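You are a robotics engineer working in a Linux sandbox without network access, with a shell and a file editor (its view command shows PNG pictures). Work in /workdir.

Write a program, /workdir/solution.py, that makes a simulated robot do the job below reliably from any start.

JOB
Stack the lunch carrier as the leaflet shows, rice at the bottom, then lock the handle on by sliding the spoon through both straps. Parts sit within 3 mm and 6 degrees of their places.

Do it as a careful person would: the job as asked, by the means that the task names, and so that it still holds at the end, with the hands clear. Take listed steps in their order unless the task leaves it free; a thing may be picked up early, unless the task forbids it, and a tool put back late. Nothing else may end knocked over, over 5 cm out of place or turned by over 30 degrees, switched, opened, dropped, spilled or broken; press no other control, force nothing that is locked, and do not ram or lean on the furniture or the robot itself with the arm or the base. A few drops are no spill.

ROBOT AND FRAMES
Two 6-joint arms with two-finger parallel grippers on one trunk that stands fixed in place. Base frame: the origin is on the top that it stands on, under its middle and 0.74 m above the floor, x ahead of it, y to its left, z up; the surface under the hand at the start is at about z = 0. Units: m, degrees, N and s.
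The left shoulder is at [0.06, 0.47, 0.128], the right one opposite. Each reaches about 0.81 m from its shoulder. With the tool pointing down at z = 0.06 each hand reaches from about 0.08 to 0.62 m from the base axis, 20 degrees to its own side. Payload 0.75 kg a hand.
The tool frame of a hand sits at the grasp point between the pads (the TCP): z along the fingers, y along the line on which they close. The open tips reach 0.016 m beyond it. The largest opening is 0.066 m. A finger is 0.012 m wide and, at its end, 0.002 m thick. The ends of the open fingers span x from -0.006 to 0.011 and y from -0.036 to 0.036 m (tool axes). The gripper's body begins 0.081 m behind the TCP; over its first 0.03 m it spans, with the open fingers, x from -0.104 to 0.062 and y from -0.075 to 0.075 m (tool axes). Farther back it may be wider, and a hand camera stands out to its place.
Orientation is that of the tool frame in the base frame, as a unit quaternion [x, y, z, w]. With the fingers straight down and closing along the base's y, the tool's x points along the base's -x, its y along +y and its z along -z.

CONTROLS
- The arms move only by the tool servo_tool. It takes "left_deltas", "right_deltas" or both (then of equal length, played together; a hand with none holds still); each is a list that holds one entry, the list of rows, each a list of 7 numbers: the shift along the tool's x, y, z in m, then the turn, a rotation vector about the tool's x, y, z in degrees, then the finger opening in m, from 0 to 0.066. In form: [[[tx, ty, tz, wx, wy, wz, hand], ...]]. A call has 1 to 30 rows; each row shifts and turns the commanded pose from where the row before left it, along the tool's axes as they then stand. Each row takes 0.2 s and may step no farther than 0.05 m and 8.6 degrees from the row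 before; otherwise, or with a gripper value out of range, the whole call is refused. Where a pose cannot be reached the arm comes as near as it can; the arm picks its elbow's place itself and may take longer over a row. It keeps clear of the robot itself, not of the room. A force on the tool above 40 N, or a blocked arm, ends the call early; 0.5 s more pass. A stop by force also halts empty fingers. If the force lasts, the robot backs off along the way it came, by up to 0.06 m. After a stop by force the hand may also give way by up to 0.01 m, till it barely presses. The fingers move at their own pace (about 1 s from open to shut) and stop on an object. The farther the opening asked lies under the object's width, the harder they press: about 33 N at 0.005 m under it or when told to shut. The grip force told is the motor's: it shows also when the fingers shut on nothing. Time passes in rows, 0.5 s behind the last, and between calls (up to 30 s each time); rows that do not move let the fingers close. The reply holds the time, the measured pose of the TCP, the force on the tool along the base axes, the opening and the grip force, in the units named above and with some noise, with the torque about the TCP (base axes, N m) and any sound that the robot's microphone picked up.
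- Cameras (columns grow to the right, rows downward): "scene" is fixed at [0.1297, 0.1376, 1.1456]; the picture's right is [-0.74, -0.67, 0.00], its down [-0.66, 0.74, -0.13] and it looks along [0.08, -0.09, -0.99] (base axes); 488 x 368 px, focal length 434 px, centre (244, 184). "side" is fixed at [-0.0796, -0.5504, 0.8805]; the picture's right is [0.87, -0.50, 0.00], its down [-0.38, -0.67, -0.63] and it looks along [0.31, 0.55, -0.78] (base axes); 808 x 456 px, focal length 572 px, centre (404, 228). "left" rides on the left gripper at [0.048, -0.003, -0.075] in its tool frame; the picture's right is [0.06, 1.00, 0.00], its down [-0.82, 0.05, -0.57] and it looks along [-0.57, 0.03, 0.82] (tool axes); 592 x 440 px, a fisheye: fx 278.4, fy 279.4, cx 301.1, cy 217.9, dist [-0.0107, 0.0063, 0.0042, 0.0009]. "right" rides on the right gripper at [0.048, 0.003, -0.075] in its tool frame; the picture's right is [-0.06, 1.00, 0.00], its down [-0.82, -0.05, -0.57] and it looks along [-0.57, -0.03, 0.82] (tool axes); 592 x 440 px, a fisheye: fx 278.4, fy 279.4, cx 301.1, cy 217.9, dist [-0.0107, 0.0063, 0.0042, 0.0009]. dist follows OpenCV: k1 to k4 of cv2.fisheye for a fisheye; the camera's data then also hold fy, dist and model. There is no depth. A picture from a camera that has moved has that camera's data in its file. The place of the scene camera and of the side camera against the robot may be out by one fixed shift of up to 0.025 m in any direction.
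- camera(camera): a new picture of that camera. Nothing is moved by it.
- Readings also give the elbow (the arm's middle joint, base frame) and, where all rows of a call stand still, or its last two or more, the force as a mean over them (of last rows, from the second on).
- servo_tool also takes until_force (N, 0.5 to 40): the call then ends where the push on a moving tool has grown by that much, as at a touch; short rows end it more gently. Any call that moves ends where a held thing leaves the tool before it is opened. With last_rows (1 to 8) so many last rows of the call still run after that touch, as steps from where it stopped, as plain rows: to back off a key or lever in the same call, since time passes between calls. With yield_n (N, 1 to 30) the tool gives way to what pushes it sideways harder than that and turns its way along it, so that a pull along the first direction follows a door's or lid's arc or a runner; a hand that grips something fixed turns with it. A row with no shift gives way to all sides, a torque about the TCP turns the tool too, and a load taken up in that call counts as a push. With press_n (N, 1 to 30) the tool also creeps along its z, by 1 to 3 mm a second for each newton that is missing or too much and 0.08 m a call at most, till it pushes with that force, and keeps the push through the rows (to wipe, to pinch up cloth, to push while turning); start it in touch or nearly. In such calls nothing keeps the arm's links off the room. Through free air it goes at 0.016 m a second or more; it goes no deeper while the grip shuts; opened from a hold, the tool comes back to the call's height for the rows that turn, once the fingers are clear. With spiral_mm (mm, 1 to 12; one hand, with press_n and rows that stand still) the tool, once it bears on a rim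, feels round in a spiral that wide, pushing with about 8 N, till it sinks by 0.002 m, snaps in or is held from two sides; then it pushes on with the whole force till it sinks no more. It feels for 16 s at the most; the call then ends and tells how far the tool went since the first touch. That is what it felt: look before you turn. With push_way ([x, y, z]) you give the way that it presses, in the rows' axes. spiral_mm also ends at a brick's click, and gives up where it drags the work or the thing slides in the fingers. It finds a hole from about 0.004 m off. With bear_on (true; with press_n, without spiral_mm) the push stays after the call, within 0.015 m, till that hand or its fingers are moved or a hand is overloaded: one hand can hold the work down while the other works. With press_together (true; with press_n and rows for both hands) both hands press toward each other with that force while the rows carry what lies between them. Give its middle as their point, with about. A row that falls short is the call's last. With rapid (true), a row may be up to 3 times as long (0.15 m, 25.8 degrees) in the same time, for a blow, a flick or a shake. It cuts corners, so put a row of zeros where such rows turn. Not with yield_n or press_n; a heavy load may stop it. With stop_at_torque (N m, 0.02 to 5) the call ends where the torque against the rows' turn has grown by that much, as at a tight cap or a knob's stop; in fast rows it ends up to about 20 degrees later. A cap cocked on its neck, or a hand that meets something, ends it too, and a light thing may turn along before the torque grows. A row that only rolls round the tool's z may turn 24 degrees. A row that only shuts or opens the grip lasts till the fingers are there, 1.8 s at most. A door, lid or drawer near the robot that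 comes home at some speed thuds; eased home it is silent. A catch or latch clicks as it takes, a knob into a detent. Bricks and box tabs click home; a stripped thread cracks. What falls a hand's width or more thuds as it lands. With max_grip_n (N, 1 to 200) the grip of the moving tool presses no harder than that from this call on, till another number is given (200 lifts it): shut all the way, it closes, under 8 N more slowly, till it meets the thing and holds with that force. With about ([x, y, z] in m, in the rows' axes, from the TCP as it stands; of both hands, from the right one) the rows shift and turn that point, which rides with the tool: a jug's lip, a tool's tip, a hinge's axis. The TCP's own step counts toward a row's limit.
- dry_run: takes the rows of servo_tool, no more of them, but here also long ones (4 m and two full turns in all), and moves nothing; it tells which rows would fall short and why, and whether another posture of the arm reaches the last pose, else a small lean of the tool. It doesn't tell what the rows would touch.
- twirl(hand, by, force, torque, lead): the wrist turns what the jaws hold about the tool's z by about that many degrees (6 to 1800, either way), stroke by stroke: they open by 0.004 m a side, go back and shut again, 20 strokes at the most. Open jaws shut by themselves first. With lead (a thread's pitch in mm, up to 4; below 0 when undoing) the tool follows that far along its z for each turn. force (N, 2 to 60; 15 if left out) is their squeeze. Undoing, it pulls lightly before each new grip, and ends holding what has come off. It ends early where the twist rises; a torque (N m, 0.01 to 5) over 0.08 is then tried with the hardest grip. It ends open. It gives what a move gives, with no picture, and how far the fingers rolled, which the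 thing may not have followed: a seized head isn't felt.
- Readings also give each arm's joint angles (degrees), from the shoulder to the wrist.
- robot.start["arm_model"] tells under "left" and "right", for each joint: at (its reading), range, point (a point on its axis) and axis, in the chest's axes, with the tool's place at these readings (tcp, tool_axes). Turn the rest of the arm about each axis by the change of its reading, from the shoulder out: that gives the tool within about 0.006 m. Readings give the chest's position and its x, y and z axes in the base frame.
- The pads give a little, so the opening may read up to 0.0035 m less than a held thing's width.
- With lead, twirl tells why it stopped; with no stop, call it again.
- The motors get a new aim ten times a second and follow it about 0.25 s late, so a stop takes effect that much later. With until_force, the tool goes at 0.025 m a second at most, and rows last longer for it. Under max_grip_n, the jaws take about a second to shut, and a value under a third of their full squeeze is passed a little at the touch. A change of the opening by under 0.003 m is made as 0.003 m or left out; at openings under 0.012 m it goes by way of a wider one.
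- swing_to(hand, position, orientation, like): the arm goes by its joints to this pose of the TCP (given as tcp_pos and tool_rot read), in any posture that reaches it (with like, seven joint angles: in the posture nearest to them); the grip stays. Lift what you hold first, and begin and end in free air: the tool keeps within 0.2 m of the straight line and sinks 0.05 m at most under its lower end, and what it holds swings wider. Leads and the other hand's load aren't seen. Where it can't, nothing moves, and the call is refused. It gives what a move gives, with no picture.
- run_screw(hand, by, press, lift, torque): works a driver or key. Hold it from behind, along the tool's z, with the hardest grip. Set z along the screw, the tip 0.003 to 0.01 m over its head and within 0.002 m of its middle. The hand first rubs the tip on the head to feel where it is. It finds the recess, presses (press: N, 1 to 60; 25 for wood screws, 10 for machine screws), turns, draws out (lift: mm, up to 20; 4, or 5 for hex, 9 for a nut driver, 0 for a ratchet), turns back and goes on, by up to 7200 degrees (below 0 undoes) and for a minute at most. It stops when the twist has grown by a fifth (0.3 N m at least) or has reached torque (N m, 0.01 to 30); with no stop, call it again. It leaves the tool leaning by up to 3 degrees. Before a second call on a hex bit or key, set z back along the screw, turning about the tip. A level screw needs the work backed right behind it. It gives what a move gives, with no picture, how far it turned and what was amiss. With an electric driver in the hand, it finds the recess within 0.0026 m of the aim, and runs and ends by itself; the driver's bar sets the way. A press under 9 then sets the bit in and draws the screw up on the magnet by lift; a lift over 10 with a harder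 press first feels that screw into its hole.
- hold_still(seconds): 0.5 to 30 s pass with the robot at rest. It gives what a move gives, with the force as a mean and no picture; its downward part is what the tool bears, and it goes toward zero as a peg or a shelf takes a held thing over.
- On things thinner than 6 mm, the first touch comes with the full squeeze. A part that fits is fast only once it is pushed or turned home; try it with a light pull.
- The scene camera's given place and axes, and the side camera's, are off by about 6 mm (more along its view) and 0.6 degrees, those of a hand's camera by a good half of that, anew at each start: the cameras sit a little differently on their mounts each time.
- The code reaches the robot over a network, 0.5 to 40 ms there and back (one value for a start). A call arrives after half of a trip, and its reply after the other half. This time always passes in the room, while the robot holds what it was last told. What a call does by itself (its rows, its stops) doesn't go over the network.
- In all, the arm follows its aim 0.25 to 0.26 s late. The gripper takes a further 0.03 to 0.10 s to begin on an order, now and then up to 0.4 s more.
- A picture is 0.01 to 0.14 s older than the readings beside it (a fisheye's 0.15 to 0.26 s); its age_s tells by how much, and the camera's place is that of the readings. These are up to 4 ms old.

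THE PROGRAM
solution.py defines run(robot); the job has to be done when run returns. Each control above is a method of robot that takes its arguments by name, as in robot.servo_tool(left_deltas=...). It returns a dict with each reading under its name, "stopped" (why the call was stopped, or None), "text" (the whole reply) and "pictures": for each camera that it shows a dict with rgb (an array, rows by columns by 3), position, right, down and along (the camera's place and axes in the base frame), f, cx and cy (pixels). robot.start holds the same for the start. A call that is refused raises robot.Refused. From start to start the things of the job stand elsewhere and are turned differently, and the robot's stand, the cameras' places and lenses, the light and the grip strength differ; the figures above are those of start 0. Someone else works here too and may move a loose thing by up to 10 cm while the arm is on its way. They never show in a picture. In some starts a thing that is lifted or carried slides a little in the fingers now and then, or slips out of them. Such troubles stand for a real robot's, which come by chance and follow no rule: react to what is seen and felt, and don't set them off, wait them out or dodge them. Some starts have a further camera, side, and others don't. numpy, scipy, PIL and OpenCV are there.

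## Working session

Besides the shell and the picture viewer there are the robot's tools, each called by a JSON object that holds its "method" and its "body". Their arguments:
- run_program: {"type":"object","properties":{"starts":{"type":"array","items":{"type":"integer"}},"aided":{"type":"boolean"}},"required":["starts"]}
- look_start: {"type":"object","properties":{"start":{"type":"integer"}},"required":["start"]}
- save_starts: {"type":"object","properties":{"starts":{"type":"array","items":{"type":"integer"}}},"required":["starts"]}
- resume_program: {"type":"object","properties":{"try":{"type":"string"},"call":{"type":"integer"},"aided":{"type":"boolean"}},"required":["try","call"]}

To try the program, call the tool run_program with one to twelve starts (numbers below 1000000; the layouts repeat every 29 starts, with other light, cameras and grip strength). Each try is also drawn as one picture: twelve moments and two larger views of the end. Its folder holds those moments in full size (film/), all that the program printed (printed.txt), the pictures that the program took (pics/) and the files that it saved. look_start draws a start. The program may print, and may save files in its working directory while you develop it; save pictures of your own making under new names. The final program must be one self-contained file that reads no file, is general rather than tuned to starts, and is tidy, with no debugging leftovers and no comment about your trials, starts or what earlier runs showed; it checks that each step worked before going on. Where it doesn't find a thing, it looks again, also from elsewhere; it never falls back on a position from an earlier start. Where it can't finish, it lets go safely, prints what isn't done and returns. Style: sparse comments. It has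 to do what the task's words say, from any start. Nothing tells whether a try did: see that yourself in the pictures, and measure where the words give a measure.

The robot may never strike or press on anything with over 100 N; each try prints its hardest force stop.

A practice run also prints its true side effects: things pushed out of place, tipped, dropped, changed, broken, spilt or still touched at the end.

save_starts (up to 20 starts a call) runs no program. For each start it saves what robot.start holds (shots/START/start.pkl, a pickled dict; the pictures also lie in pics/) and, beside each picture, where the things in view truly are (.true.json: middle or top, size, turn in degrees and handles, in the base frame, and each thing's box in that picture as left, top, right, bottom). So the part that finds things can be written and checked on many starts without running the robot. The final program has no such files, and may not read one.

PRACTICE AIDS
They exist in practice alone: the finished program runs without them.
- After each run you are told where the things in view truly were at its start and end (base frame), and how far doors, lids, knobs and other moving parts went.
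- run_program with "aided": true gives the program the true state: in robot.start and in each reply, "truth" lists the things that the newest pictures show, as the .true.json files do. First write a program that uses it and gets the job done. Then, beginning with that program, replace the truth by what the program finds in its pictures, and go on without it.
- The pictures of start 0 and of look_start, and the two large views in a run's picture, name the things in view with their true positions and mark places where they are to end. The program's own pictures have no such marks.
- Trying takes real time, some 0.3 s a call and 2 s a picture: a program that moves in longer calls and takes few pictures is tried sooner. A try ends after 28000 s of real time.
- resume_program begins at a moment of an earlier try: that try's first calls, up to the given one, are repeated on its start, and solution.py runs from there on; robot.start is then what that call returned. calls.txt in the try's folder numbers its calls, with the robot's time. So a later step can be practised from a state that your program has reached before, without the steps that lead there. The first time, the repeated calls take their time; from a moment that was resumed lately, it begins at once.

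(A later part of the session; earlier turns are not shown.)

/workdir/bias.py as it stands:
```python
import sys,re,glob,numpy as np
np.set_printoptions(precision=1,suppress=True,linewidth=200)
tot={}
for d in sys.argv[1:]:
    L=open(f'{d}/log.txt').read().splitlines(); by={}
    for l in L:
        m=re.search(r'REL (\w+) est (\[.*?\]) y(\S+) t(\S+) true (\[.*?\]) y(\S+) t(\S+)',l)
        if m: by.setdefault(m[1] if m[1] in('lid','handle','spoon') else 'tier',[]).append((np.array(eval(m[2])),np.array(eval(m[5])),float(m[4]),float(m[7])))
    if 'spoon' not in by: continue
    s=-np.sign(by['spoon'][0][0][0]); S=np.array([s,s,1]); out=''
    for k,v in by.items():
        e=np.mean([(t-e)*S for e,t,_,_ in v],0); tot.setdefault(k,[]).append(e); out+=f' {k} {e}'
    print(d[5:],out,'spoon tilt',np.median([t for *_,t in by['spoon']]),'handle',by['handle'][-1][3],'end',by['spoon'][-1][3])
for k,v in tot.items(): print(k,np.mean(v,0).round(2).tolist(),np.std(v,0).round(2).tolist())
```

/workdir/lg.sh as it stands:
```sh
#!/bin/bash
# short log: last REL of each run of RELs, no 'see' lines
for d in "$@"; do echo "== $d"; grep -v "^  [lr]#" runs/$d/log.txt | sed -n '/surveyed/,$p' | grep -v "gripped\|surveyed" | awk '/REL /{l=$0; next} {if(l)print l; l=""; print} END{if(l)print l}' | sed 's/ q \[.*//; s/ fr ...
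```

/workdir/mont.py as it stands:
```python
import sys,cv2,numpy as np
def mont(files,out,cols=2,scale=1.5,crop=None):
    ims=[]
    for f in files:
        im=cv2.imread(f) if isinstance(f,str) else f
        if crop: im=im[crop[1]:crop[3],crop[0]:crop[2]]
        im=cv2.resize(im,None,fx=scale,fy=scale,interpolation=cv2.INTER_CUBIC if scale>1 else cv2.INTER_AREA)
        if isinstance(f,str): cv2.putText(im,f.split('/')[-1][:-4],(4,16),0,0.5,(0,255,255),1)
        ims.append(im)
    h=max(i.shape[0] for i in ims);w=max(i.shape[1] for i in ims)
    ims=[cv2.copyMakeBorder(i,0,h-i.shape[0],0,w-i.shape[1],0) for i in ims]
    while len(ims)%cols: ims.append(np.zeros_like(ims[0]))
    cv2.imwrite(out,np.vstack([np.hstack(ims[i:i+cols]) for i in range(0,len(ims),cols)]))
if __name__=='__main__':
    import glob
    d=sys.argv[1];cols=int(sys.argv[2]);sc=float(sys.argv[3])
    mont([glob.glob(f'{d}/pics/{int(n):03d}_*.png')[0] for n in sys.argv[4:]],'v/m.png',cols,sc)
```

{"method": "run_program", "body": {"starts": [8,9,10,11,12,14], "aided": true}}

```text
start 8: the program ran to its end; ended at 835 s after 510 calls; force stops 0; side effects: none; picture: runs/015_start8/film.png
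truly, at the start (base frame, m): carrier frame middle [0.323, 0.075, 0.124], turned 84.0 degrees; rice tier middle [0.427, 0.243, 0.031], turned 27.0 degrees; sambar tier middle [0.239, -0.097, 0.031], turned -11.0 degrees; kootu tier middle [0.256, 0.48, 0.031], turned -150.0 degrees; beans tier middle [0.216, 0.279, 0.031], turned -173.0 degrees; beetroot tier middle [0.48, 0.42, 0.03], turned 117.0 degrees; carrier lid middle [0.246, -0.256, 0.02], turned 126.0 degrees; carrier handle middle [0.385, -0.115, 0.037], turned -90.0 degrees; locking spoon middle [0.453, -0.223, 0.019], turned -90.0 degrees; draining board middle [0.345, -0.185, 0.01], turned -90.0 degrees; draining board middle [0.338, 0.345, 0.004], turned -90.0 degrees; lunch carrier leaflet middle [0.633, 0.083, 0.133], turned -91.0 degrees
truly, at the end (base frame, m): carrier frame middle [0.281, 0.041, 0.124], turned 66.0 degrees; rice tier middle [0.281, 0.04, 0.027], turned -114.0 degrees; sambar tier middle [0.281, 0.039, 0.067], turned -114.0 degrees; kootu tier middle [0.28, 0.04, 0.107], turned 66.0 degrees; beans tier middle [0.281, 0.039, 0.147], turned 66.0 degrees; beetroot tier middle [0.281, 0.04, 0.187], turned -114.0 degrees; carrier lid middle [0.281, 0.04, 0.216], turned -33.0 degrees; carrier handle middle [0.281, 0.041, 0.258], turned -114.0 degrees; locking spoon middle [0.271, 0.021, 0.231], turned -114.0 degrees; draining board middle [0.338, 0.345, 0.004], turned -90.0 degrees; draining board middle [0.345, -0.185, 0.01], turned -90.0 degrees; lunch carrier leaflet middle [0.633, 0.083, 0.133], turned -91.0 degrees
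the carrier is stacked and locked

start 9: the program ran to its end; ended at 1039 s after 603 calls; force stops 0; side effects: none; picture: runs/015_start9/film.png
truly, at the start (base frame, m): carrier frame middle [0.31, 0.08, 0.124], turned -90.0 degrees; rice tier middle [0.435, 0.257, 0.031], turned -94.0 degrees; sambar tier middle [0.223, -0.063, 0.031], turned -176.0 degrees; kootu tier middle [0.239, 0.461, 0.031], turned -38.0 degrees; beans tier middle [0.295, 0.228, 0.031], turned -5.0 degrees; beetroot tier middle [0.416, 0.457, 0.031], turned 61.0 degrees; carrier lid middle [0.262, -0.318, 0.02], turned -87.0 degrees; carrier handle middle [0.385, -0.115, 0.037], turned -90.0 degrees; locking spoon middle [0.453, -0.223, 0.019], turned -90.0 degrees; lunch carrier leaflet middle [0.636, 0.099, 0.133], turned -91.0 degrees; draining board middle [0.345, -0.185, 0.01], turned -90.0 degrees; draining board middle [0.368, 0.341, 0.004], turned -94.0 degrees
truly, at the end (base frame, m): carrier frame middle [0.281, 0.049, 0.124], turned -113.0 degrees; rice tier middle [0.281, 0.048, 0.027], turned 66.0 degrees; sambar tier middle [0.281, 0.048, 0.067], turned 67.0 degrees; kootu tier middle [0.281, 0.049, 0.107], turned 67.0 degrees; beans tier middle [0.28, 0.048, 0.147], turned 67.0 degrees; beetroot tier middle [0.28, 0.048, 0.187], turned 67.0 degrees; carrier lid middle [0.281, 0.048, 0.216], turned 72.0 degrees; carrier handle middle [0.281, 0.051, 0.258], turned -113.0 degrees; locking spoon middle [0.271, 0.029, 0.231], turned -113.0 degrees; draining board middle [0.368, 0.341, 0.004], turned -94.0 degrees; draining board middle [0.345, -0.185, 0.01], turned -90.0 degrees; lunch carrier leaflet middle [0.636, 0.099, 0.133], turned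 -91.0 degrees
the kootu is out of reach
the kootu is out of reach
the kootu is out of reach
the kootu is out of reach
the kootu is out of reach
the kootu is out of reach
the kootu is out of reach
the beetroot is caught on its way in
the spoon is caught on its way in
the spoon is caught on its way in
the carrier is stacked and locked

start 10: the program ran to its end; ended at 822 s after 524 calls; force stops 0; side effects: none; picture: runs/015_start10/film.png
truly, at the start (base frame, m): carrier frame middle [0.279, 0.084, 0.124], turned -145.0 degrees; rice tier middle [0.454, 0.205, 0.031], turned -86.0 degrees; sambar tier middle [0.246, -0.12, 0.031], turned -172.0 degrees; kootu tier middle [0.355, 0.385, 0.031], turned -18.0 degrees; beans tier middle [0.188, 0.29, 0.027], turned -165.0 degrees; beetroot tier middle [0.458, 0.422, 0.031], turned 157.0 degrees; carrier lid middle [0.257, -0.289, 0.02], turned 14.0 degrees; carrier handle middle [0.394, -0.115, 0.037], turned -92.0 degrees; locking spoon middle [0.458, -0.225, 0.019], turned -92.0 degrees; draining board middle [0.352, -0.183, 0.01], turned -92.0 degrees; lunch carrier leaflet middle [0.641, 0.078, 0.133], turned -89.0 degrees; draining board middle [0.352, 0.345, 0.004], turned -88.0 degrees
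truly, at the end (base frame, m): carrier frame middle [0.282, 0.041, 0.124], turned -115.0 degrees; rice tier middle [0.282, 0.04, 0.027], turned -114.0 degrees; sambar tier middle [0.281, 0.039, 0.067], turned -115.0 degrees; kootu tier middle [0.281, 0.039, 0.107], turned 65.0 degrees; beans tier middle [0.281, 0.039, 0.147], turned 65.0 degrees; beetroot tier middle [0.281, 0.04, 0.187], turned -114.0 degrees; carrier lid middle [0.281, 0.041, 0.216], turned 127.0 degrees; carrier handle middle [0.281, 0.04, 0.258], turned -114.0 degrees; locking spoon middle [0.272, 0.021, 0.231], turned -115.0 degrees; draining board middle [0.352, 0.345, 0.004], turned -88.0 degrees; draining board middle [0.352, -0.183, 0.01], turned -92.0 degrees; lunch carrier leaflet middle [0.641, 0.078, 0.133], turned -89.0 degrees
the spoon does not sit in its place
the carrier is stacked and locked

start 11: the program ran to its end; ended at 1050 s after 670 calls; force stops 0; side effects: none; picture: runs/015_start11/film.png
truly, at the start (base frame, m): carrier frame middle [0.25, 0.112, 0.124], turned 99.0 degrees; rice tier middle [0.444, 0.212, 0.031], turned 75.0 degrees; sambar tier middle [0.214, -0.073, 0.031], turned -42.0 degrees; kootu tier middle [0.276, 0.468, 0.031], turned 149.0 degrees; beans tier middle [0.268, 0.28, 0.031], turned -92.0 degrees; beetroot tier middle [0.464, 0.409, 0.031], turned 48.0 degrees; carrier lid middle [0.241, -0.283, 0.02], turned -155.0 degrees; carrier handle middle [0.385, -0.115, 0.037], turned -90.0 degrees; locking spoon middle [0.453, -0.223, 0.019], turned -90.0 degrees; draining board middle [0.345, -0.185, 0.01], turned -90.0 degrees; draining board middle [0.343, 0.357, 0.004], turned -92.0 degrees; lunch carrier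 leaflet middle [0.643, 0.055, 0.133], turned -91.0 degrees
truly, at the end (base frame, m): carrier frame middle [0.277, 0.041, 0.124], turned 67.0 degrees; rice tier middle [0.277, 0.04, 0.027], turned -114.0 degrees; sambar tier middle [0.277, 0.04, 0.067], turned 66.0 degrees; kootu tier middle [0.276, 0.04, 0.107], turned -114.0 degrees; beans tier middle [0.277, 0.04, 0.147], turned 66.0 degrees; beetroot tier middle [0.277, 0.041, 0.187], turned -114.0 degrees; carrier lid middle [0.277, 0.042, 0.216], turned 48.0 degrees; carrier handle middle [0.278, 0.042, 0.258], turned -113.0 degrees; locking spoon middle [0.268, 0.021, 0.231], turned -114.0 degrees; draining board middle [0.343, 0.357, 0.004], turned -92.0 degrees; draining board middle [0.345, -0.185, 0.01], turned -90.0 degrees; lunch carrier leaflet middle [0.643, 0.055, 0.133], turned -91.0 degrees
the left arm stopped in row 8 (left hand): the held thing left the tool; the commanded pose is now the measured one
the handle is not seen in the fingers
the spoon is caught on its way in
the handle is not seen in the fingers
the carrier is stacked and locked

start 12: the program ran to its end; ended at 781 s after 482 calls; force stops 0; side effects: none; picture: runs/015_start12/film.png
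truly, at the start (base frame, m): carrier frame middle [0.304, 0.096, 0.124], turned 85.0 degrees; rice tier middle [0.448, 0.28, 0.031], turned 7.0 degrees; sambar tier middle [0.216, -0.09, 0.031], turned -35.0 degrees; kootu tier middle [0.286, 0.426, 0.031], turned -91.0 degrees; beans tier middle [0.241, 0.262, 0.031], turned -68.0 degrees; beetroot tier middle [0.485, 0.493, 0.031], turned 139.0 degrees; carrier lid middle [0.34, -0.304, 0.02], turned 6.0 degrees; carrier handle middle [0.371, -0.104, 0.037], turned -87.0 degrees; locking spoon middle [0.444, -0.208, 0.019], turned -87.0 degrees; draining board middle [0.334, -0.175, 0.01], turned -87.0 degrees; lunch carrier leaflet middle [0.63, 0.08, 0.133], turned -90.0 degrees; draining board middle [0.357, 0.345, 0.004], turned -91.0 degrees
truly, at the end (base frame, m): carrier frame middle [0.28, 0.042, 0.124], turned 67.0 degrees; rice tier middle [0.281, 0.041, 0.027], turned 66.0 degrees; sambar tier middle [0.281, 0.041, 0.067], turned -114.0 degrees; kootu tier middle [0.281, 0.041, 0.107], turned 67.0 degrees; beans tier middle [0.281, 0.042, 0.147], turned 66.0 degrees; beetroot tier middle [0.281, 0.043, 0.187], turned -114.0 degrees; carrier lid middle [0.282, 0.043, 0.216], turned -151.0 degrees; carrier handle middle [0.281, 0.041, 0.258], turned -114.0 degrees; locking spoon middle [0.272, 0.022, 0.231], turned -113.0 degrees; draining board middle [0.357, 0.345, 0.004], turned -91.0 degrees; draining board middle [0.334, -0.175, 0.01], turned -87.0 degrees; lunch carrier leaflet middle [0.63, 0.08, 0.133], turned -90.0 degrees
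the carrier is stacked and locked

start 14: the program ran to its end; ended at 843 s after 531 calls; force stops 0; side effects: none; picture: runs/015_start14/film.png
truly, at the start (base frame, m): carrier frame middle [0.272, 0.084, 0.124], turned 111.0 degrees; rice tier middle [0.417, 0.265, 0.031], turned -90.0 degrees; sambar tier middle [0.283, -0.088, 0.031], turned -94.0 degrees; kootu tier middle [0.239, 0.505, 0.03], turned 24.0 degrees; beans tier middle [0.196, 0.263, 0.029], turned 89.0 degrees; beetroot tier middle [0.463, 0.434, 0.031], turned 65.0 degrees; carrier lid middle [0.24, -0.251, 0.02], turned 56.0 degrees; carrier handle middle [0.394, -0.106, 0.037], turned -94.0 degrees; locking spoon middle [0.455, -0.218, 0.019], turned -94.0 degrees; lunch carrier leaflet middle [0.625, 0.097, 0.133], turned -86.0 degrees; draining board middle [0.345, 0.345, 0.004], turned -90.0 degrees; draining board middle [0.349, -0.173, 0.01], turned -94.0 degrees
truly, at the end (base frame, m): carrier frame middle [0.28, 0.049, 0.124], turned 67.0 degrees; rice tier middle [0.28, 0.049, 0.027], turned 67.0 degrees; sambar tier middle [0.281, 0.048, 0.067], turned 67.0 degrees; kootu tier middle [0.281, 0.048, 0.107], turned 67.0 degrees; beans tier middle [0.281, 0.048, 0.147], turned -113.0 degrees; beetroot tier middle [0.28, 0.049, 0.187], turned 67.0 degrees; carrier lid middle [0.279, 0.049, 0.216], turned -12.0 degrees; carrier handle middle [0.28, 0.049, 0.258], turned -113.0 degrees; locking spoon middle [0.271, 0.029, 0.231], turned -114.0 degrees; draining board middle [0.345, 0.345, 0.004], turned -90.0 degrees; draining board middle [0.349, -0.173, 0.01], turned -94.0 degrees; lunch carrier leaflet middle [0.625, 0.097, 0.133], turned -86.0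 degrees
the carrier is stacked and locked
```

```bash
cd /workdir && python bias.py runs/015*; ./lg.sh 015_start9 | sed -n '/take sambar/,$p' | cut -c1-125; for s in 8 10 11 12 14; do ./lg.sh 015_start$s | sed -n '1p;/take handle/,$p' | cut -c1-125; done
```

```text
015_start10  tier [-1.2  0.3 -0.1] lid [-1.   1.  -1.5] handle [-1.2  0.9 -0.2] spoon [-1.   0.  -0.6] spoon tilt 1.0 handle 0.0 end 0.0
015_start11  tier [-0.3  0.6  0.2] lid [-1.2  0.1 -1.1] handle [-0.3  0.  -0.1] spoon [ 0.6  1.  -2. ] spoon tilt 1.0 handle 1.0 end 0.0
015_start12  tier [-0.4 -0.4  0.1] lid [ 0.4 -0.5 -0.6] handle [ 0.6 -0.9  0.2] spoon [ 1.2 -0.1 -0.8] spoon tilt 1.0 handle 0.0 end 0.0
015_start14  tier [-0.5  0.4  0. ] lid [-0.7  1.2 -0.9] handle [-0.8 -0.8 -0.4] spoon [-0.3 -0.3 -1.4] spoon tilt 1.0 handle 0.0 end 0.0
015_start8  tier [-0.6  0.4 -0.1] lid [-0.4  1.  -1.7] handle [-0.5  0.9 -0.1] spoon [-0.3  0.5 -1.8] spoon tilt 1.0 handle 0.0 end 0.0
015_start9  tier [-0.8  0.3 -0. ] lid [-0.7  1.2 -1. ] handle [-0.9  0.4 -0.1] spoon [ 0.6  0.7 -1.5] spoon tilt 1.0 handle 0.0 end 0.0
tier [-0.64, 0.27, 0.0] [0.3, 0.3, 0.1]
lid [-0.59, 0.68, -1.13] [0.52, 0.64, 0.38]
handle [-0.52, 0.08, -0.14] [0.57, 0.74, 0.18]
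spoon [0.14, 0.31, -1.36] [0.73, 0.45, 0.51]
[90 194s] take sambar right
[111 234s] take sambar left
[157 305s] REL sambar est [-0.3,-0.7,66.3] y0.2 t0.1 true [-0.5,-1.3,67.0] y0 t0
[161 324s] TROUBLE the kootu is out of reach
[169 353s] TROUBLE the kootu is out of reach
[176 380s] TROUBLE the kootu is out of reach
[183 407s] TROUBLE the kootu is out of reach
[190 434s] TROUBLE the kootu is out of reach
[197 456s] TROUBLE the kootu is out of reach
[204 480s] TROUBLE the kootu is out of reach
[209 493s] take kootu left
[253 558s] REL kootu est [0.2,0.3,106.7] y0.4 t0.3 true [-0.9,-0.4,107.0] y0 t0
[255 566s] take beans left
[292 622s] REL beans est [-0.3,0.2,147.3] y0.1 t0.4 true [-1.3,0.5,147.0] y0 t0
[294 629s] take beetroot left
[330 685s] REL beetroot est [-1.8,0.4,190.9] y0.4 t0.9 true [-2.6,1.1,191.0] y0 t0
[330 685s] TROUBLE the beetroot is caught on its way in
[362 725s] REL beetroot est [-0.4,0.7,186.4] y0.1 t0.4 true [-1.3,0.5,187.0] y0 t0
[364 732s] take lid right
[413 801s] REL lid est [-0.2,-0.8,216.7] y-90.0 t1.1 true [-0.9,-0.4,216.0] y5 t0
[414 806s] take handle right
[455 859s] REL handle est [-0.0,0.1,258.2] y-0.0 t0.7 true [-1.3,0.5,258.0] y0 t0
[456 864s] take spoon right
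[518 939s] REL spoon est [-37.4,1.2,229.6] y0.0 t5.9 true [-34.4,1.7,231.0] y0 t1
[518 939s] TROUBLE the spoon is caught on its way in
[540 969s] REL spoon est [-173.5,1.1,235.4] y-0.2 t4.4 true [-169.2,2.0,234.0] y0 t2 frame t1
[540 969s] TROUBLE the spoon is caught on its way in
[601 1034s] REL spoon est [-22.7,0.6,232.1] y0.2 t0.2 true [-22.3,1.4,231.0] y0 t0
[603 1039s] end real 1847 cpu 224
== 015_start8
[321 574s] take handle right
[362 626s] REL handle est [-0.4,2.3,257.8] y-0.0 t3.8 true [-1.2,2.7,257.0] y0 t4
[363 630s] take handle right
[390 665s] REL handle est [1.8,-3.6,258.1] y-0.2 t4.7 true [1.2,-2.7,258.0] y0 t4
[391 669s] take handle right
[417 703s] REL handle est [-0.1,1.9,257.5] y0.1 t4.0 true [-0.3,3.1,257.0] y0 t4
[418 707s] take handle right
[437 739s] REL handle est [0.6,0.3,258.5] y0.2 t1.9 true [-0.4,0.9,258.0] y0 t2
[441 752s] take spoon right
[508 830s] REL spoon est [-22.8,0.1,231.4] y0.3 t0.2 true [-22.3,1.0,231.0] y0 t0
[510 835s] end real 1515 cpu 123
== 015_start10
[331 582s] take handle right
[369 632s] REL handle est [0.0,-0.8,258.0] y0.1 t0.5 true [-1.3,0.5,258.0] y0 t0
[370 637s] take spoon right
[445 722s] REL spoon est [-21.7,6.7,221.2] y0.8 t0.5 true [-22.8,1.5,231.0] y0 t0
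[445 722s] TROUBLE the spoon does not sit in its place
[456 734s] REL handle est [0.3,-0.8,258.8] y0.0 t1.2 true [-1.3,0.5,258.0] y1 t0
[457 740s] take spoon right
[522 817s] REL spoon est [-21.9,-0.5,231.9] y0.1 t0.1 true [-22.4,0.6,231.0] y0 t0
[524 822s] end real 1464 cpu 121
== 015_start11
[353 622s] take handle right
[399 682s] REL handle est [0.9,2.1,257.4] y-0.1 t2.4 true [1.1,2.6,257.0] y0 t3
[400 688s] take handle right
[432 722s] REL handle est [0.5,-2.6,258.3] y-0.3 t4.3 true [-0.1,-2.2,258.0] y-1 t4
[433 726s] take handle right
[461 757s] REL handle est [-0.1,2.6,257.8] y-0.2 t2.9 true [0.1,2.2,257.0] y0 t3
[462 761s] take handle right
[478 783s] TROUBLE the handle is not seen in the fingers
[485 795s] take spoon right
[510 833s] REL spoon est [-182.6,0.7,238.7] y0.2 t4.6 true [-181.3,2.3,236.0] y0 t4
[510 833s] TROUBLE the spoon is caught on its way in
[558 881s] REL handle est [0.4,-2.9,257.5] y0.3 t3.6 true [-0.1,-2.2,257.0] y0 t3
[559 886s] take handle right
[583 916s] REL handle est [0.1,5.6,257.8] y-1.0 t6.6 true [0.1,2.2,258.0] y-1 t4
[584 920s] take handle right
[609 954s] REL handle est [-0.3,3.4,257.4] y0.2 t3.6 true [-1.2,2.8,257.0] y0 t3
[610 957s] take handle right
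[629 986s] REL handle est [0.2,0.7,260.0] y0.3 t0.6 true [-0.5,-1.3,260.0] y0 t1
[632 988s] TROUBLE the handle is not seen in the fingers
[640 998s] REL handle est [-0.2,0.9,255.8] y0.1 t2.2 true [-1.3,0.5,258.0] y0 t0
[641 1003s] take handle right
[668 1045s] REL spoon est [-22.9,0.1,233.5] y0.3 t0.4 true [-21.9,0.5,231.0] y-1 t0
[670 1050s] end real 1936 cpu 140
== 015_start12
[347 610s] take handle right
[383 654s] REL handle est [-0.2,3.3,257.4] y-0.1 t3.6 true [0.1,2.2,257.0] y0 t3
[384 658s] take handle right
[406 688s] REL handle est [-1.1,-0.3,258.0] y-0.0 t0.5 true [-0.5,-1.3,258.0] y-1 t0
[407 692s] take spoon right
[480 774s] REL spoon est [-22.1,-0.4,231.6] y0.3 t0.1 true [-21.5,-0.5,231.0] y0 t0
[482 781s] end real 1385 cpu 115
== 015_start14
[337 602s] take handle right
[384 655s] REL handle est [0.6,-0.7,257.6] y-0.0 t1.5 true [-0.1,-2.2,257.0] y0 t3
[385 659s] take spoon right
[471 752s] REL handle est [0.4,-2.1,257.8] y0.4 t3.2 true [-0.1,-2.2,257.0] y0 t3
[472 757s] take handle right
[498 790s] REL handle est [-0.2,2.4,257.5] y-0.2 t3.1 true [-1.2,2.8,257.0] y0 t3
[499 794s] take handle right
[529 838s] REL spoon est [-22.6,0.0,232.8] y-0.7 t0.3 true [-21.9,0.5,231.0] y-1 t0
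[531 842s] end real 1561 cpu 119
```

```bash
cd /workdir && for s in 8 11 14; do echo == $s; sed -n '/take handle/,$p' runs/015_start$s/log.txt | grep "REL handle\|take\|gripped\|TROUBLE" | sed 's/ frame t.*//; s/ q \[.*//; s/REL handle //; s/^\[[0-9]* [0-9]*s\]//' | awk '/take/{printf "\n"} /est/{split($2,a,/[][,]/); split($6,b,/[][,]/); if(a[4]<270) printf "(%s z%s %s|%s z%s %s) ", a[3],a[4],$4,b[3],b[4],$8; next} /take/{printf "%s: ",$2}'; echo; done
```

```text
== 8

handle: (-0.5 z268.6 t0.1|0.5 z269.0 t0) (-0.1 z257.8 t0.4|0.9 z258.0 t0) (1.9 z257.9 t2.8|2.7 z257.0 t4) (2.3 z257.8 t3.8|2.7 z257.0 t4) 
handle: (-0.9 z258.6 t0.5|-0.4 z259.0 t1) (-0.2 z260.2 t0.4|0.5 z260.0 t1) (-0.9 z258.2 t0.2|-0.5 z258.0 t1) (-3.6 z258.1 t4.7|-2.7 z258.0 t4) 
handle: (-0.8 z260.3 t0.6|0.4 z260.0 t1) (-0.3 z260.8 t0.2|0.9 z261.0 t1) (-0.2 z257.8 t0.4|0.9 z258.0 t0) (1.9 z257.5 t4.0|3.1 z257.0 t4) 
handle: (-0.5 z260.1 t0.7|0.0 z260.0 t3) (0.3 z258.5 t1.9|0.9 z258.0 t2) 
spoon: (-1.4 z258.4 t0.7|0.0 z258.0 t0) 
== 11

handle: (0.8 z265.5 t0.1|1.3 z266.0 t0) (0.7 z267.8 t0.1|1.3 z268.0 t0) (0.8 z257.7 t0.2|1.3 z258.0 t0) (2.1 z257.7 t2.3|2.6 z257.0 t3) (2.1 z257.4 t2.4|2.6 z257.0 t3) 
handle: (1.3 z259.3 t0.3|1.3 z259.0 t1) (1.0 z262.0 t0.7|0.4 z261.0 t0) (-0.1 z261.1 t0.2|0.0 z260.0 t0) (0.1 z258.6 t0.3|0.0 z258.0 t0) (-2.6 z258.3 t4.3|-2.2 z258.0 t4) 
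handle: (-1.5 z263.2 t4.7|-1.5 z263.0 t5) (0.5 z261.0 t0.4|0.9 z261.0 t0) (0.9 z257.8 t0.4|0.9 z258.0 t0) (2.6 z257.8 t2.9|2.2 z257.0 t3) 
handle: 
spoon: (-2.9 z257.5 t3.6|-2.2 z257.0 t3) 
handle: (0.2 z259.2 t0.5|0.0 z259.0 t0) (0.5 z260.4 t0.1|0.0 z260.0 t0) (0.8 z257.9 t0.3|0.0 z258.0 t0) (5.6 z257.8 t6.6|2.2 z258.0 t4) 
handle: (0.1 z259.0 t0.8|1.3 z259.0 t1) (0.4 z260.2 t0.2|1.3 z260.0 t1) (0.4 z257.6 t0.3|1.8 z258.0 t1) (3.4 z257.4 t3.6|2.8 z257.0 t3) 
handle: (2.3 z257.7 t1.2|0.5 z258.0 t0) (0.7 z260.0 t0.6|-1.3 z260.0 t1) (0.9 z255.8 t2.2|0.5 z258.0 t0) 
handle: (-1.4 z260.4 t1.8|-0.5 z260.0 t1) (-1.0 z260.6 t0.5|0.0 z260.0 t1) (-0.7 z258.3 t0.5|0.4 z258.0 t1) 
== 14

handle: (0.8 z265.7 t0.3|-1.3 z265.0 t2) (0.7 z267.4 t0.2|-1.3 z267.0 t2) (-0.4 z257.8 t0.3|-2.2 z257.0 t2) (-0.8 z257.6 t1.6|-2.2 z257.0 t3) (-0.7 z257.6 t1.5|-2.2 z257.0 t3) 
spoon: (-2.1 z257.8 t3.2|-2.2 z257.0 t3) 
handle: (-0.9 z260.1 t0.2|-0.9 z260.0 t1) (0.7 z260.2 t0.2|0.9 z260.0 t1) (0.5 z258.9 t0.4|0.5 z259.0 t1) (2.4 z257.5 t3.1|2.8 z257.0 t3) 
handle: (0.2 z258.3 t0.2|0.5 z258.0 t0) (-0.2 z260.2 t0.1|0.0 z260.0 t0) (-0.6 z258.3 t0.6|0.0 z258.0 t0) (-0.5 z258.3 t0.3|0.0 z258.0 t0) 
```

```bash
cd /workdir && grep -B12 "TROUBLE the handle is not" runs/015_start11/log.txt | cut -c1-120; grep -B12 "TROUBLE the spoon does not" runs/015_start10/log.txt | cut -c1-120;  grep -B16 -m1 "TROUBLE the spoon is" runs/015_start9/log.txt | cut -c1-120
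```

```text
[457 753s] REL handle est [-0.1,0.9,257.8] y-0.5 t0.4 true [-0.4,0.9,258.0] y0 t0 frame t0 err[5.0,-1.0]
  l#460 handle s0.46 e209 u2 d1.0/2.5
  r#461 handle s0.46 e254 u3 d1.0/0.6
[461 757s] REL handle est [-0.1,2.6,257.8] y-0.2 t2.9 true [0.1,2.2,257.0] y0 t3 frame t0 err[5.0,-1.0]
[462 761s] take handle right q [67. 12. 74. -3. 54. 92.]
  r#465 handle s0.49 e235 u1 d0.6/0.2
  r#468 handle s0.48 e284 u1 d0.4/0.3
[473 775s] gripped 0.0115
  l#475 frame s0.37 e181 u1 d0.7/0.1
  l#475 handle s0.49 e232 u3 d2.3/3.4
  r#478 handle s0.30 e284 u8 d2.2/0.6
  r#478 handle s0.30 e284 u8 d2.2/0.6
[478 783s] TROUBLE the handle is not seen in the fingers
--
  r#625 frame s0.42 e212 u2 d0.8/0.4
  r#625 spoon s0.35 e228 u6 d1.1/0.2
[625 983s] REL handle est [-0.3,2.3,257.7] y0.1 t1.2 true [-1.3,0.5,258.0] y0 t0 frame t0 err[5.0,-1.0]
  r#629 handle s0.33 e283 u1 d0.4/0.2
  l#629 frame s0.43 e165 u1 d0.6/0.2
  l#629 spoon s0.44 e224 u9 d2.4/0.5 JUMP
  l#629 handle s0.45 e218 u9 d0.6/1.0
  r#629 frame s0.39 e204 u2 d1.3/0.4
  r#629 spoon s0.40 e225 u3 d1.2/0.2
[629 986s] REL handle est [0.2,0.7,260.0] y0.3 t0.6 true [-0.5,-1.3,260.0] y0 t1 frame t0 err[5.0,-1.0]
  r#632 handle s0.33 e282 u2 d0.4/0.5
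  r#632 handle s0.33 e282 u2 d0.4/0.5
[632 988s] TROUBLE the handle is not seen in the fingers
  l#441 frame s0.39 e160 u0 d0.2/0.1
  l#441 handle s0.54 e239 u1 d0.3/0.2
  r#441 spoon s0.46 e157 u2 d1.5/0.9
  l#441 spoon s0.37 e223 u3 d0.7/0.9
[441 717s] REL spoon est [-22.2,0.3,231.8] y0.1 t0.1 true [-22.8,1.5,231.0] y0 t0 frame t0 err[-1.0,0.0]
  l#442 handle s0.55 e237 u1 d0.6/0.5
  r#443 handle s0.54 e205 u2 d0.8/0.5
[443 717s] REL handle est [-0.1,-0.7,258.6] y0.4 t0.5 true [-1.3,0.5,258.0] y1 t0 frame t0 err[-1.0,0.0]
  l#445 frame s0.38 e160 u0 d0.2/0.1
  l#445 handle s0.46 e238 u0 d0.3/0.1
  l#445 spoon s0.43 e215 u17 d12.6/0.8 JUMP
[445 722s] REL spoon est [-21.7,6.7,221.2] y0.8 t0.5 true [-22.8,1.5,231.0] y0 t0 frame t0 err[-1.0,0.0]
[445 722s] TROUBLE the spoon does not sit in its place
  r#508 handle s0.52 e183 u1 d0.4/0.2
[508 930s] REL spoon est [-51.3,1.2,232.5] y0.1 t0.4 true [-51.9,1.9,232.0] y0 t0 frame t0 err[-0.0,-0.0]
  r#515 spoon s0.50 e156 u0 d0.0/0.1
  l#515 frame s0.52 e184 u0 d0.1/0.1
  l#515 handle s0.59 e235 u3 d0.2/3.5 JUMP
  l#515 spoon s0.53 e197 u1 d0.1/0.3
  r#515 frame s0.39 e180 u0 d0.2/0.1
  r#515 handle s0.51 e185 u2 d0.4/0.5
[515 936s] REL spoon est [-49.2,-0.1,233.3] y-0.0 t0.7 true [-49.2,0.8,232.0] y0 t1 frame t0 err[-0.0,-0.0]
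  r#518 spoon s0.59 e142 u5 d3.1/4.7 JUMP
  l#518 frame s0.52 e184 u0 d0.1/0.1
  l#518 handle s0.58 e233 u3 d0.2/0.5
  l#518 spoon s0.30 e203 u4 d1.6/0.5
  r#518 frame s0.36 e212 u2 d1.3/0.3
  r#518 handle s0.50 e205 u1 d0.4/0.2
[518 939s] REL spoon est [-37.4,1.2,229.6] y0.0 t5.9 true [-34.4,1.7,231.0] y0 t1 frame t0 err[-0.0,-0.0]
[518 939s] TROUBLE the spoon is caught on its way in
```

```bash
cd /workdir && sed -n '/REL sambar/,/take kootu/p' runs/015_start9/log.txt | tail -32 | cut -c1-110; grep -B14 -m1 "TROUBLE the beet" runs/015_start9/log.txt | cut -c1-120
```

```text
  l#153 frame s0.59 e123 u0 d0.3/0.1
  l#153 rice s0.58 e107 u0 d0.3/0.1
[153 301s] REL sambar est [-0.6,-0.7,66.8] y0.2 t0.5 true [-0.9,-0.4,67.0] y0 t0 frame t0 err[-1.0,0.0]
  l#157 frame s0.63 e134 u1 d0.4/0.1
  l#157 rice s0.55 e105 u0 d0.3/0.1
  r#157 frame s0.50 e365 u1 d0.6/0.1
  r#157 rice s0.47 e103 u0 d0.2/0.0
  l#157 sambar s0.65 e334 u1 d0.9/0.4
  r#157 sambar s0.56 e194 u2 d0.4/0.6
[157 305s] REL sambar est [-0.3,-0.7,66.3] y0.2 t0.1 true [-0.5,-1.3,67.0] y0 t0 frame t0 err[-1.0,0.0]
[161 324s] TROUBLE the kootu is out of reach
  l#166 frame s0.56 e469 u3 d1.2/0.3
  l#166 sambar s0.61 e220 u2 d1.1/0.3
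[169 353s] TROUBLE the kootu is out of reach
  l#173 frame s0.65 e394 u5 d2.4/0.4
  l#173 sambar s0.55 e328 u4 d1.0/0.4
[176 380s] TROUBLE the kootu is out of reach
  l#180 frame s0.60 e463 u3 d1.0/0.3
  l#180 sambar s0.54 e224 u2 d0.8/0.3
[183 407s] TROUBLE the kootu is out of reach
  l#187 frame s0.59 e523 u3 d1.1/0.2
  l#187 sambar s0.62 e240 u2 d0.8/0.3
[190 434s] TROUBLE the kootu is out of reach
  l#194 frame s0.57 e457 u2 d1.0/0.2
  l#194 sambar s0.59 e224 u1 d0.7/0.3
[197 456s] TROUBLE the kootu is out of reach
  l#201 frame s0.62 e486 u2 d1.2/0.4
  l#201 sambar s0.56 e223 u1 d0.8/0.1
[204 480s] TROUBLE the kootu is out of reach
  l#208 frame s0.59 e449 u1 d1.3/0.2
  l#208 sambar s0.58 e203 u1 d0.4/0.2
[209 493s] take kootu left q [  2. -19. 144.   8.  52.  38.]
  l#327 beetroot s0.71 e329 u0 d0.1/0.1
  r#327 frame s0.50 e325 u0 d0.1/0.1
  r#327 beans s0.50 e170 u1 d0.2/0.2
  r#327 beetroot s0.53 e35 u0 d0.2/0.1
  l#327 frame s0.60 e86 u1 d0.8/0.2
  l#327 beans s0.65 e115 u0 d0.1/0.1
[327 678s] REL beetroot est [-0.8,-0.1,249.2] y0.1 t0.2 true [-2.2,0.1,249.0] y0 t1 frame t0 err[-0.0,0.0]
  l#330 beetroot s0.64 e308 u4 d7.1/1.2 JUMP
  r#330 frame s0.51 e336 u1 d0.3/0.2
  r#330 beans s0.38 e140 u0 d0.1/0.1
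  r#330 beetroot s0.52 e183 u1 d0.4/0.5
  l#330 frame s0.60 e85 u1 d0.9/0.2
  l#330 beans s0.47 e86 u1 d0.6/0.2
[330 685s] REL beetroot est [-1.8,0.4,190.9] y0.4 t0.9 true [-2.6,1.1,191.0] y0 t0 frame t0 err[-0.0,0.0]
[330 685s] TROUBLE the beetroot is caught on its way in
```

```bash
cd /workdir && sed -n '/take spoon/,$p' runs/015_start11/log.txt | grep "spoon" | head -32 | cut -c1-105; ls runs/015_start11/fit_49* runs/015_start11/fit_50*
```

```text
[485 795s] take spoon right q [ 22.  23.  97.   2.  61. -68.]
  r#488 spoon s0.67 e168 u4 d2.8/0.3
  r#491 spoon s0.58 e193 u1 d0.8/0.1
  r#497 spoon s0.43 e168 u1 d4.4/3.1
  r#503 spoon s0.62 e167 u5 d2.8/2.4
  l#503 spoon s0.45 e135 u7 d2.8/0.8
[503 826s] REL spoon est [-200.1,1.7,241.4] y0.5 t1.7 true [-199.2,3.4,241.0] y0 t2 frame t0 err[5.0,-1.0
  r#507 spoon s0.68 e169 u0 d0.3/0.2
  l#507 spoon s0.46 e137 u2 d0.5/0.4
[507 829s] REL spoon est [-201.0,0.1,242.1] y-0.0 t0.1 true [-200.6,1.7,241.0] y-1 t1 frame t0 err[5.0,-1
  r#510 spoon s0.75 e162 u3 d3.1/4.5 JUMP
  l#510 spoon s0.53 e152 u5 d1.5/0.5
[510 833s] REL spoon est [-182.6,0.7,238.7] y0.2 t4.6 true [-181.3,2.3,236.0] y0 t4 frame t0 err[5.0,-1.0
[510 833s] TROUBLE the spoon is caught on its way in
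  r#514 spoon s0.75 e161 u1 d0.4/0.2
  r#522 spoon s0.72 e161 u0 d0.1/0.2
  l#522 spoon s0.44 e134 u5 d2.0/0.2
[522 845s] REL spoon est [-201.6,1.0,240.8] y-0.0 t0.4 true [-201.0,2.7,238.0] y0 t1 frame t0 err[5.0,-1.
  r#525 spoon s0.71 e161 u0 d0.3/0.2
  l#525 spoon s0.37 e147 u3 d1.3/0.1
[525 849s] REL spoon est [-182.6,0.8,241.4] y0.0 t0.5 true [-182.2,1.9,239.0] y0 t0 frame t0 err[5.0,-1.0
  r#528 spoon s0.71 e161 u1 d0.3/0.4
  l#528 spoon s0.41 e156 u1 d0.7/0.1
[528 852s] REL spoon est [-169.0,1.3,242.4] y0.0 t0.8 true [-168.3,2.4,240.0] y0 t0 frame t0 err[5.0,-1.0
  r#531 spoon s0.72 e160 u0 d0.2/0.2
  l#531 spoon s0.52 e156 u1 d0.4/0.2
[531 854s] REL spoon est [-168.3,1.4,239.2] y-0.0 t0.9 true [-168.3,2.4,237.0] y0 t1 frame t0 err[5.0,-1.
  r#534 spoon s0.73 e160 u1 d0.2/0.4
  l#534 spoon s0.39 e155 u1 d0.3/0.2
[534 856s] REL spoon est [-168.1,1.1,234.3] y-0.0 t1.1 true [-168.3,2.4,232.0] y0 t1 frame t0 err[5.0,-1.
  r#537 spoon s0.70 e150 u0 d0.2/0.2
  l#537 spoon s0.38 e147 u1 d0.3/0.3
runs/015_start11/fit_491.jpg
runs/015_start11/fit_497.jpg
runs/015_start11/fit_499.jpg
runs/015_start11/fit_503.jpg
runs/015_start11/fit_507.jpg
```

```bash
cd /workdir && python - <<'E'
import cv2,numpy as np,glob,re
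fs=sorted(glob.glob('runs/015_start11/pics/*_left.png'))
print([f[-12:] for f in fs if 530<int(f[-12:-9])<575])
E
cat dev.py | head -80
```

```text
['543_left.png', '548_left.png', '552_left.png', '555_left.png', '561_left.png', '563_left.png', '567_left.png', '570_left.png', '573_left.png']
import glob, pickle, json, time, sys
import numpy as np
np.set_printoptions(precision=4, suppress=True, linewidth=200)
for _f in sorted(glob.glob('/workdir/src/*.py')): exec(compile(open(_f).read(), _f, 'exec'))
from mont import mont
def overlay(view, items, k=2, box=None, colour=(0, 255, 255), step=3.0):
    im = cv2.resize(np.ascontiguousarray(view.image[..., ::-1].clip(0,255).astype(np.uint8)), None, fx=k, fy=k, interpolation=cv2.INTER_CUBIC)
    for it in items:
        shape, T = it[:2]; col = it[2] if len(it) > 2 else colour
        P = view.outline(shape, T, step)[:, :3]
        for u, v in (view.pixels(carry(T, P)) + .5) * k - .5:
            cv2.circle(im, (int(u * 16), int(v * 16)), 12 if k < 4 else 20, col, -1, cv2.LINE_AA, 4)
    if box is not None:
        x0, y0, x1, y1 = (np.array(box).clip(0) * k).astype(int); im = im[y0:y1, x0:x1]
    return im
def crop_of(view, shape, T, m=12):
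    uv = view.pixels(carry(T, view.outline(shape, T)[:, :3])); return np.r_[uv.min(0) - m, uv.max(0) + m]
SPOON_Z = 0.0043
def true_pose(t):
    n = t['name']; x, y, z = t['centre']
    z0 = z - t['size'][2] / 2
    if 'board' in n: z0 = 0
    if 'spoon' in n: z0 += SPOON_Z
    return flat(x, y, z0, t['yaw'])
def shape_of(n):
    return TIER if 'tier' in n else FRAME if 'frame' in n else LID if 'lid' in n else HANDLE if 'handle' in n else SPOON if 'spoon' in n else BOARD if 'board' in n else None
def things(truth): return {t['name']: t for t in truth}
def load(run):
    return pickle.load(open(glob.glob(f'/workdir/runs/{run:03d}_*')[0] + '/log.pkl', 'rb'))
def dark_mask(view):
    g = cv2.GaussianBlur(view.rgb.astype(np.float32), (0, 0), 1.5)
    m = ((g.max(2) < 70) & (g.max(2) - g.min(2) < 16)).astype(np.uint8); m[:140] = 0
    m = cv2.morphologyEx(m, cv2.MORPH_OPEN, np.ones((7, 7)))
    view.clear[cv2.dilate(m, np.ones((7, 7))) > 0] = 0
def loadd(d): return pickle.load(open(f'/workdir/runs/{d}/log.pkl', 'rb'))

def unpack(r):
    r = dict(r)
    if r.get('pictures'): r['pictures'] = {c: dict(p, rgb=cv2.imdecode(p['rgb'], 1)) for c, p in r['pictures'].items()}
    return r
class Replay:
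    Refused = RuntimeError
    def __init__(s, d):
        R = pickle.load(open(f'/workdir/runs/{d}/rec.pkl', 'rb')); s.start, s.calls, s.n = R['start'], R['calls'], 0
        s.truth = {}; s.note(s.start)
    def note(s, r):
        for t in r.get('truth', []): s.truth[t['name'] + ('' if 'board' not in t['name'] else ' L' if t['centre'][1] > 0 else ' R')] = t
    def __getattr__(s, name):
        def call(**kw):
            if name != 'camera' and s.calls[s.n][0] == 'camera': return s.last
            while s.calls[s.n][0] != name: s.n += 1
            r = unpack(s.calls[s.n][2]); s.n += 1; s.note(r)
            if name != 'camera': s.last = r
            return r
        return call
from scipy.spatial import cKDTree
from scipy.optimize import least_squares
import inspect
def fitshape(fn, names, data, rounds=4, sigma=spread(5, 3), fixed={}, prior=2.0):
    """data: list of [view, T, args]"""
    sig = inspect.signature(fn).parameters; sigma0 = sigma
    p0 = np.array([fixed.get(n, sig[n].default if n in sig else inspect.signature(pot_shape).parameters[n].default) for n in names], float); p = p0.copy()
    make = lambda p, a: fn(*a, **{**fixed, **dict(zip(names, p))})
    for it in range(rounds):
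        A = np.diag(np.ones(len(p)) / prior ** 2); b = -(p - p0) / prior ** 2; shares = []; cache = {}
        for d in data:
            v, T, a = d[:3]; anchor = d[3] if len(d) > 3 else T; sigma = d[4] if len(d) > 4 else sigma0
            if a not in cache: cache[a] = [make(p, a)] + [make(p + 0.2 * e, a) for e in np.eye(len(p))]
            sh = cache[a][0]
            f = Fit(v, sh, T, anchor, np.diag(sigma ** -2.), (1.5, 1.2, 1, 1, .8)); d[1] = T = f.T; shares.append(f.share)
            o = v.outline(sh, T, 3.0)
            if len(o) < 10: continue
            uv, way, J = v.motion(o, T); off, tr = v.match(uv, way, 1.3 if it < rounds - 1 else 1.0); nrm = way[:, ::-1] * (1, -1)
            K = []
            for s2 in cache[a][1:]:
                o2 = s2.outline(carry(inv(T), v.T[:3, 3]), 0.7 / v.f[0])
                i = cKDTree(np.c_[o2[:, :3], np.abs(o2[:, 3:6]) * .003]).query(np.c_[o[:, :3], np.abs(o[:, 3:6]) * .003])[1]
                dd = o2[i, :3] - o[:, :3]; dd -= o2[i, 3:6] * (dd * o2[i, 3:6]).sum(1)[:, None]
                K.append((J[:, :3] * (dd @ T[:3, :3].T)).sum(1) * (np.linalg.norm(dd, axis=1) < .002) / 0.2)
            K = np.array(K).T; w = o[:, 6] * tr / 2
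```

```bash
cd /workdir && python - <<'E'
import cv2,numpy as np,glob,re
def two(d,n,k=1):
    im=cv2.imread(f'runs/{d}/fit_{n}.jpg'); return im
import os
print(sorted(os.listdir('runs/015_start11'))[-48:-30])
a=cv2.imread('runs/015_start11/pics/567_left.png'); b=cv2.imread('runs/015_start11/pics/566_right.png')
f=cv2.imread('runs/015_start11/fit_522.jpg')
cv2.imwrite('v/m.png',np.hstack([cv2.resize(a,None,fx=1.25,fy=1.25,interpolation=cv2.INTER_CUBIC),cv2.resize(f,(740,550),interpolation=cv2.INTER_AREA)]))
E
```

```text
['fit_534.jpg', 'fit_537.jpg', 'fit_540.jpg', 'fit_543.jpg', 'fit_546.jpg', 'fit_549.jpg', 'fit_552.jpg', 'fit_556.jpg', 'fit_557.jpg', 'fit_558.jpg', 'fit_562.jpg', 'fit_565.jpg', 'fit_570.jpg', 'fit_573.jpg', 'fit_576.jpg', 'fit_579.jpg', 'fit_582.jpg', 'fit_583.jpg']
```

View /workdir/v/m.png

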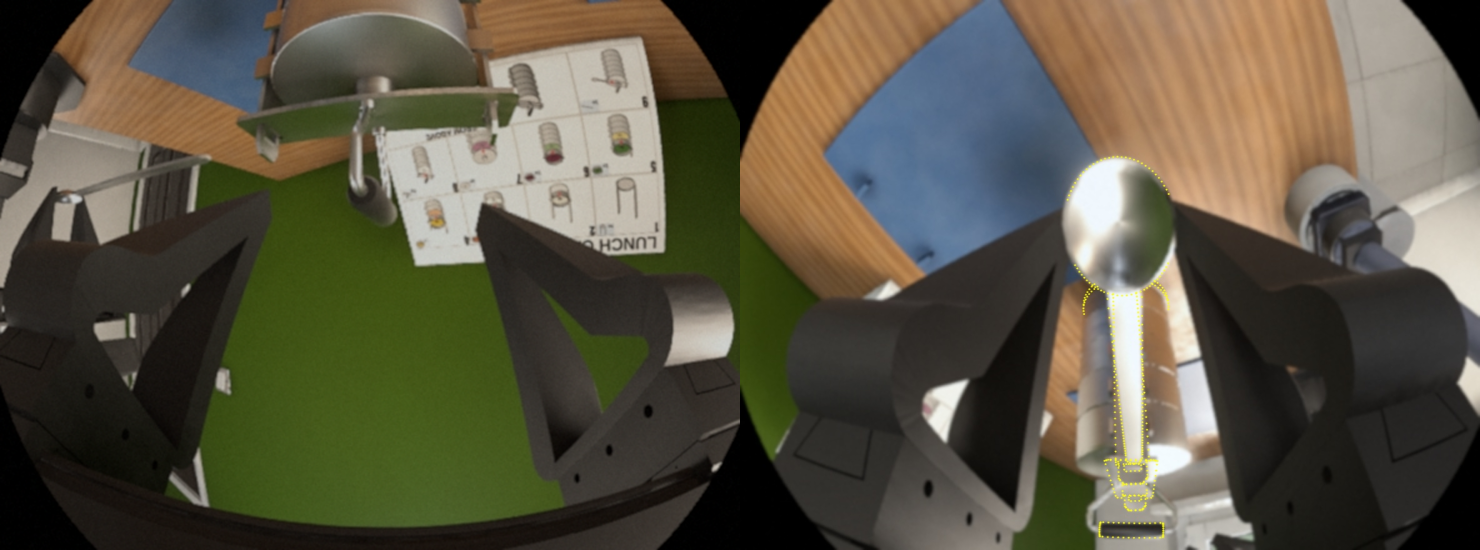

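```bash
cd /workdir && python - <<'E'
import cv2,numpy as np,glob,re
out=[]
for s in (8,12,9):
    f=sorted(glob.glob(f'runs/015_start{s}/fit_*.jpg'))[-1]; p=sorted(glob.glob(f'runs/015_start{s}/pics/*_left.png'))[-1]
    F=cv2.imread(f); P=cv2.resize(cv2.imread(p),None,fx=2,fy=2,interpolation=cv2.INTER_CUBIC)
    m=(F[...,0]<90)&(F[...,1]>200)&(F[...,2]>200); ys,xs=np.nonzero(m)
    x0,x1,y0,y1=xs.min(),xs.max(),ys.min(),ys.max()
    a,b=F[y0:y1,x0:x1],P[y0:y1,x0:x1]
    if a.shape[0]>a.shape[1]: a,b=np.rot90(a),np.rot90(b)
    k=780/a.shape[1]
    out.append(np.hstack([cv2.resize(np.ascontiguousarray(i),(780,int(a.shape[0]*k)),interpolation=cv2.INTER_CUBIC) for i in (a,b)]))
cv2.imwrite('v/m.png',np.vstack(out)); print(np.vstack(out).shape)
E
```

```text
(2246, 1560, 3)
```

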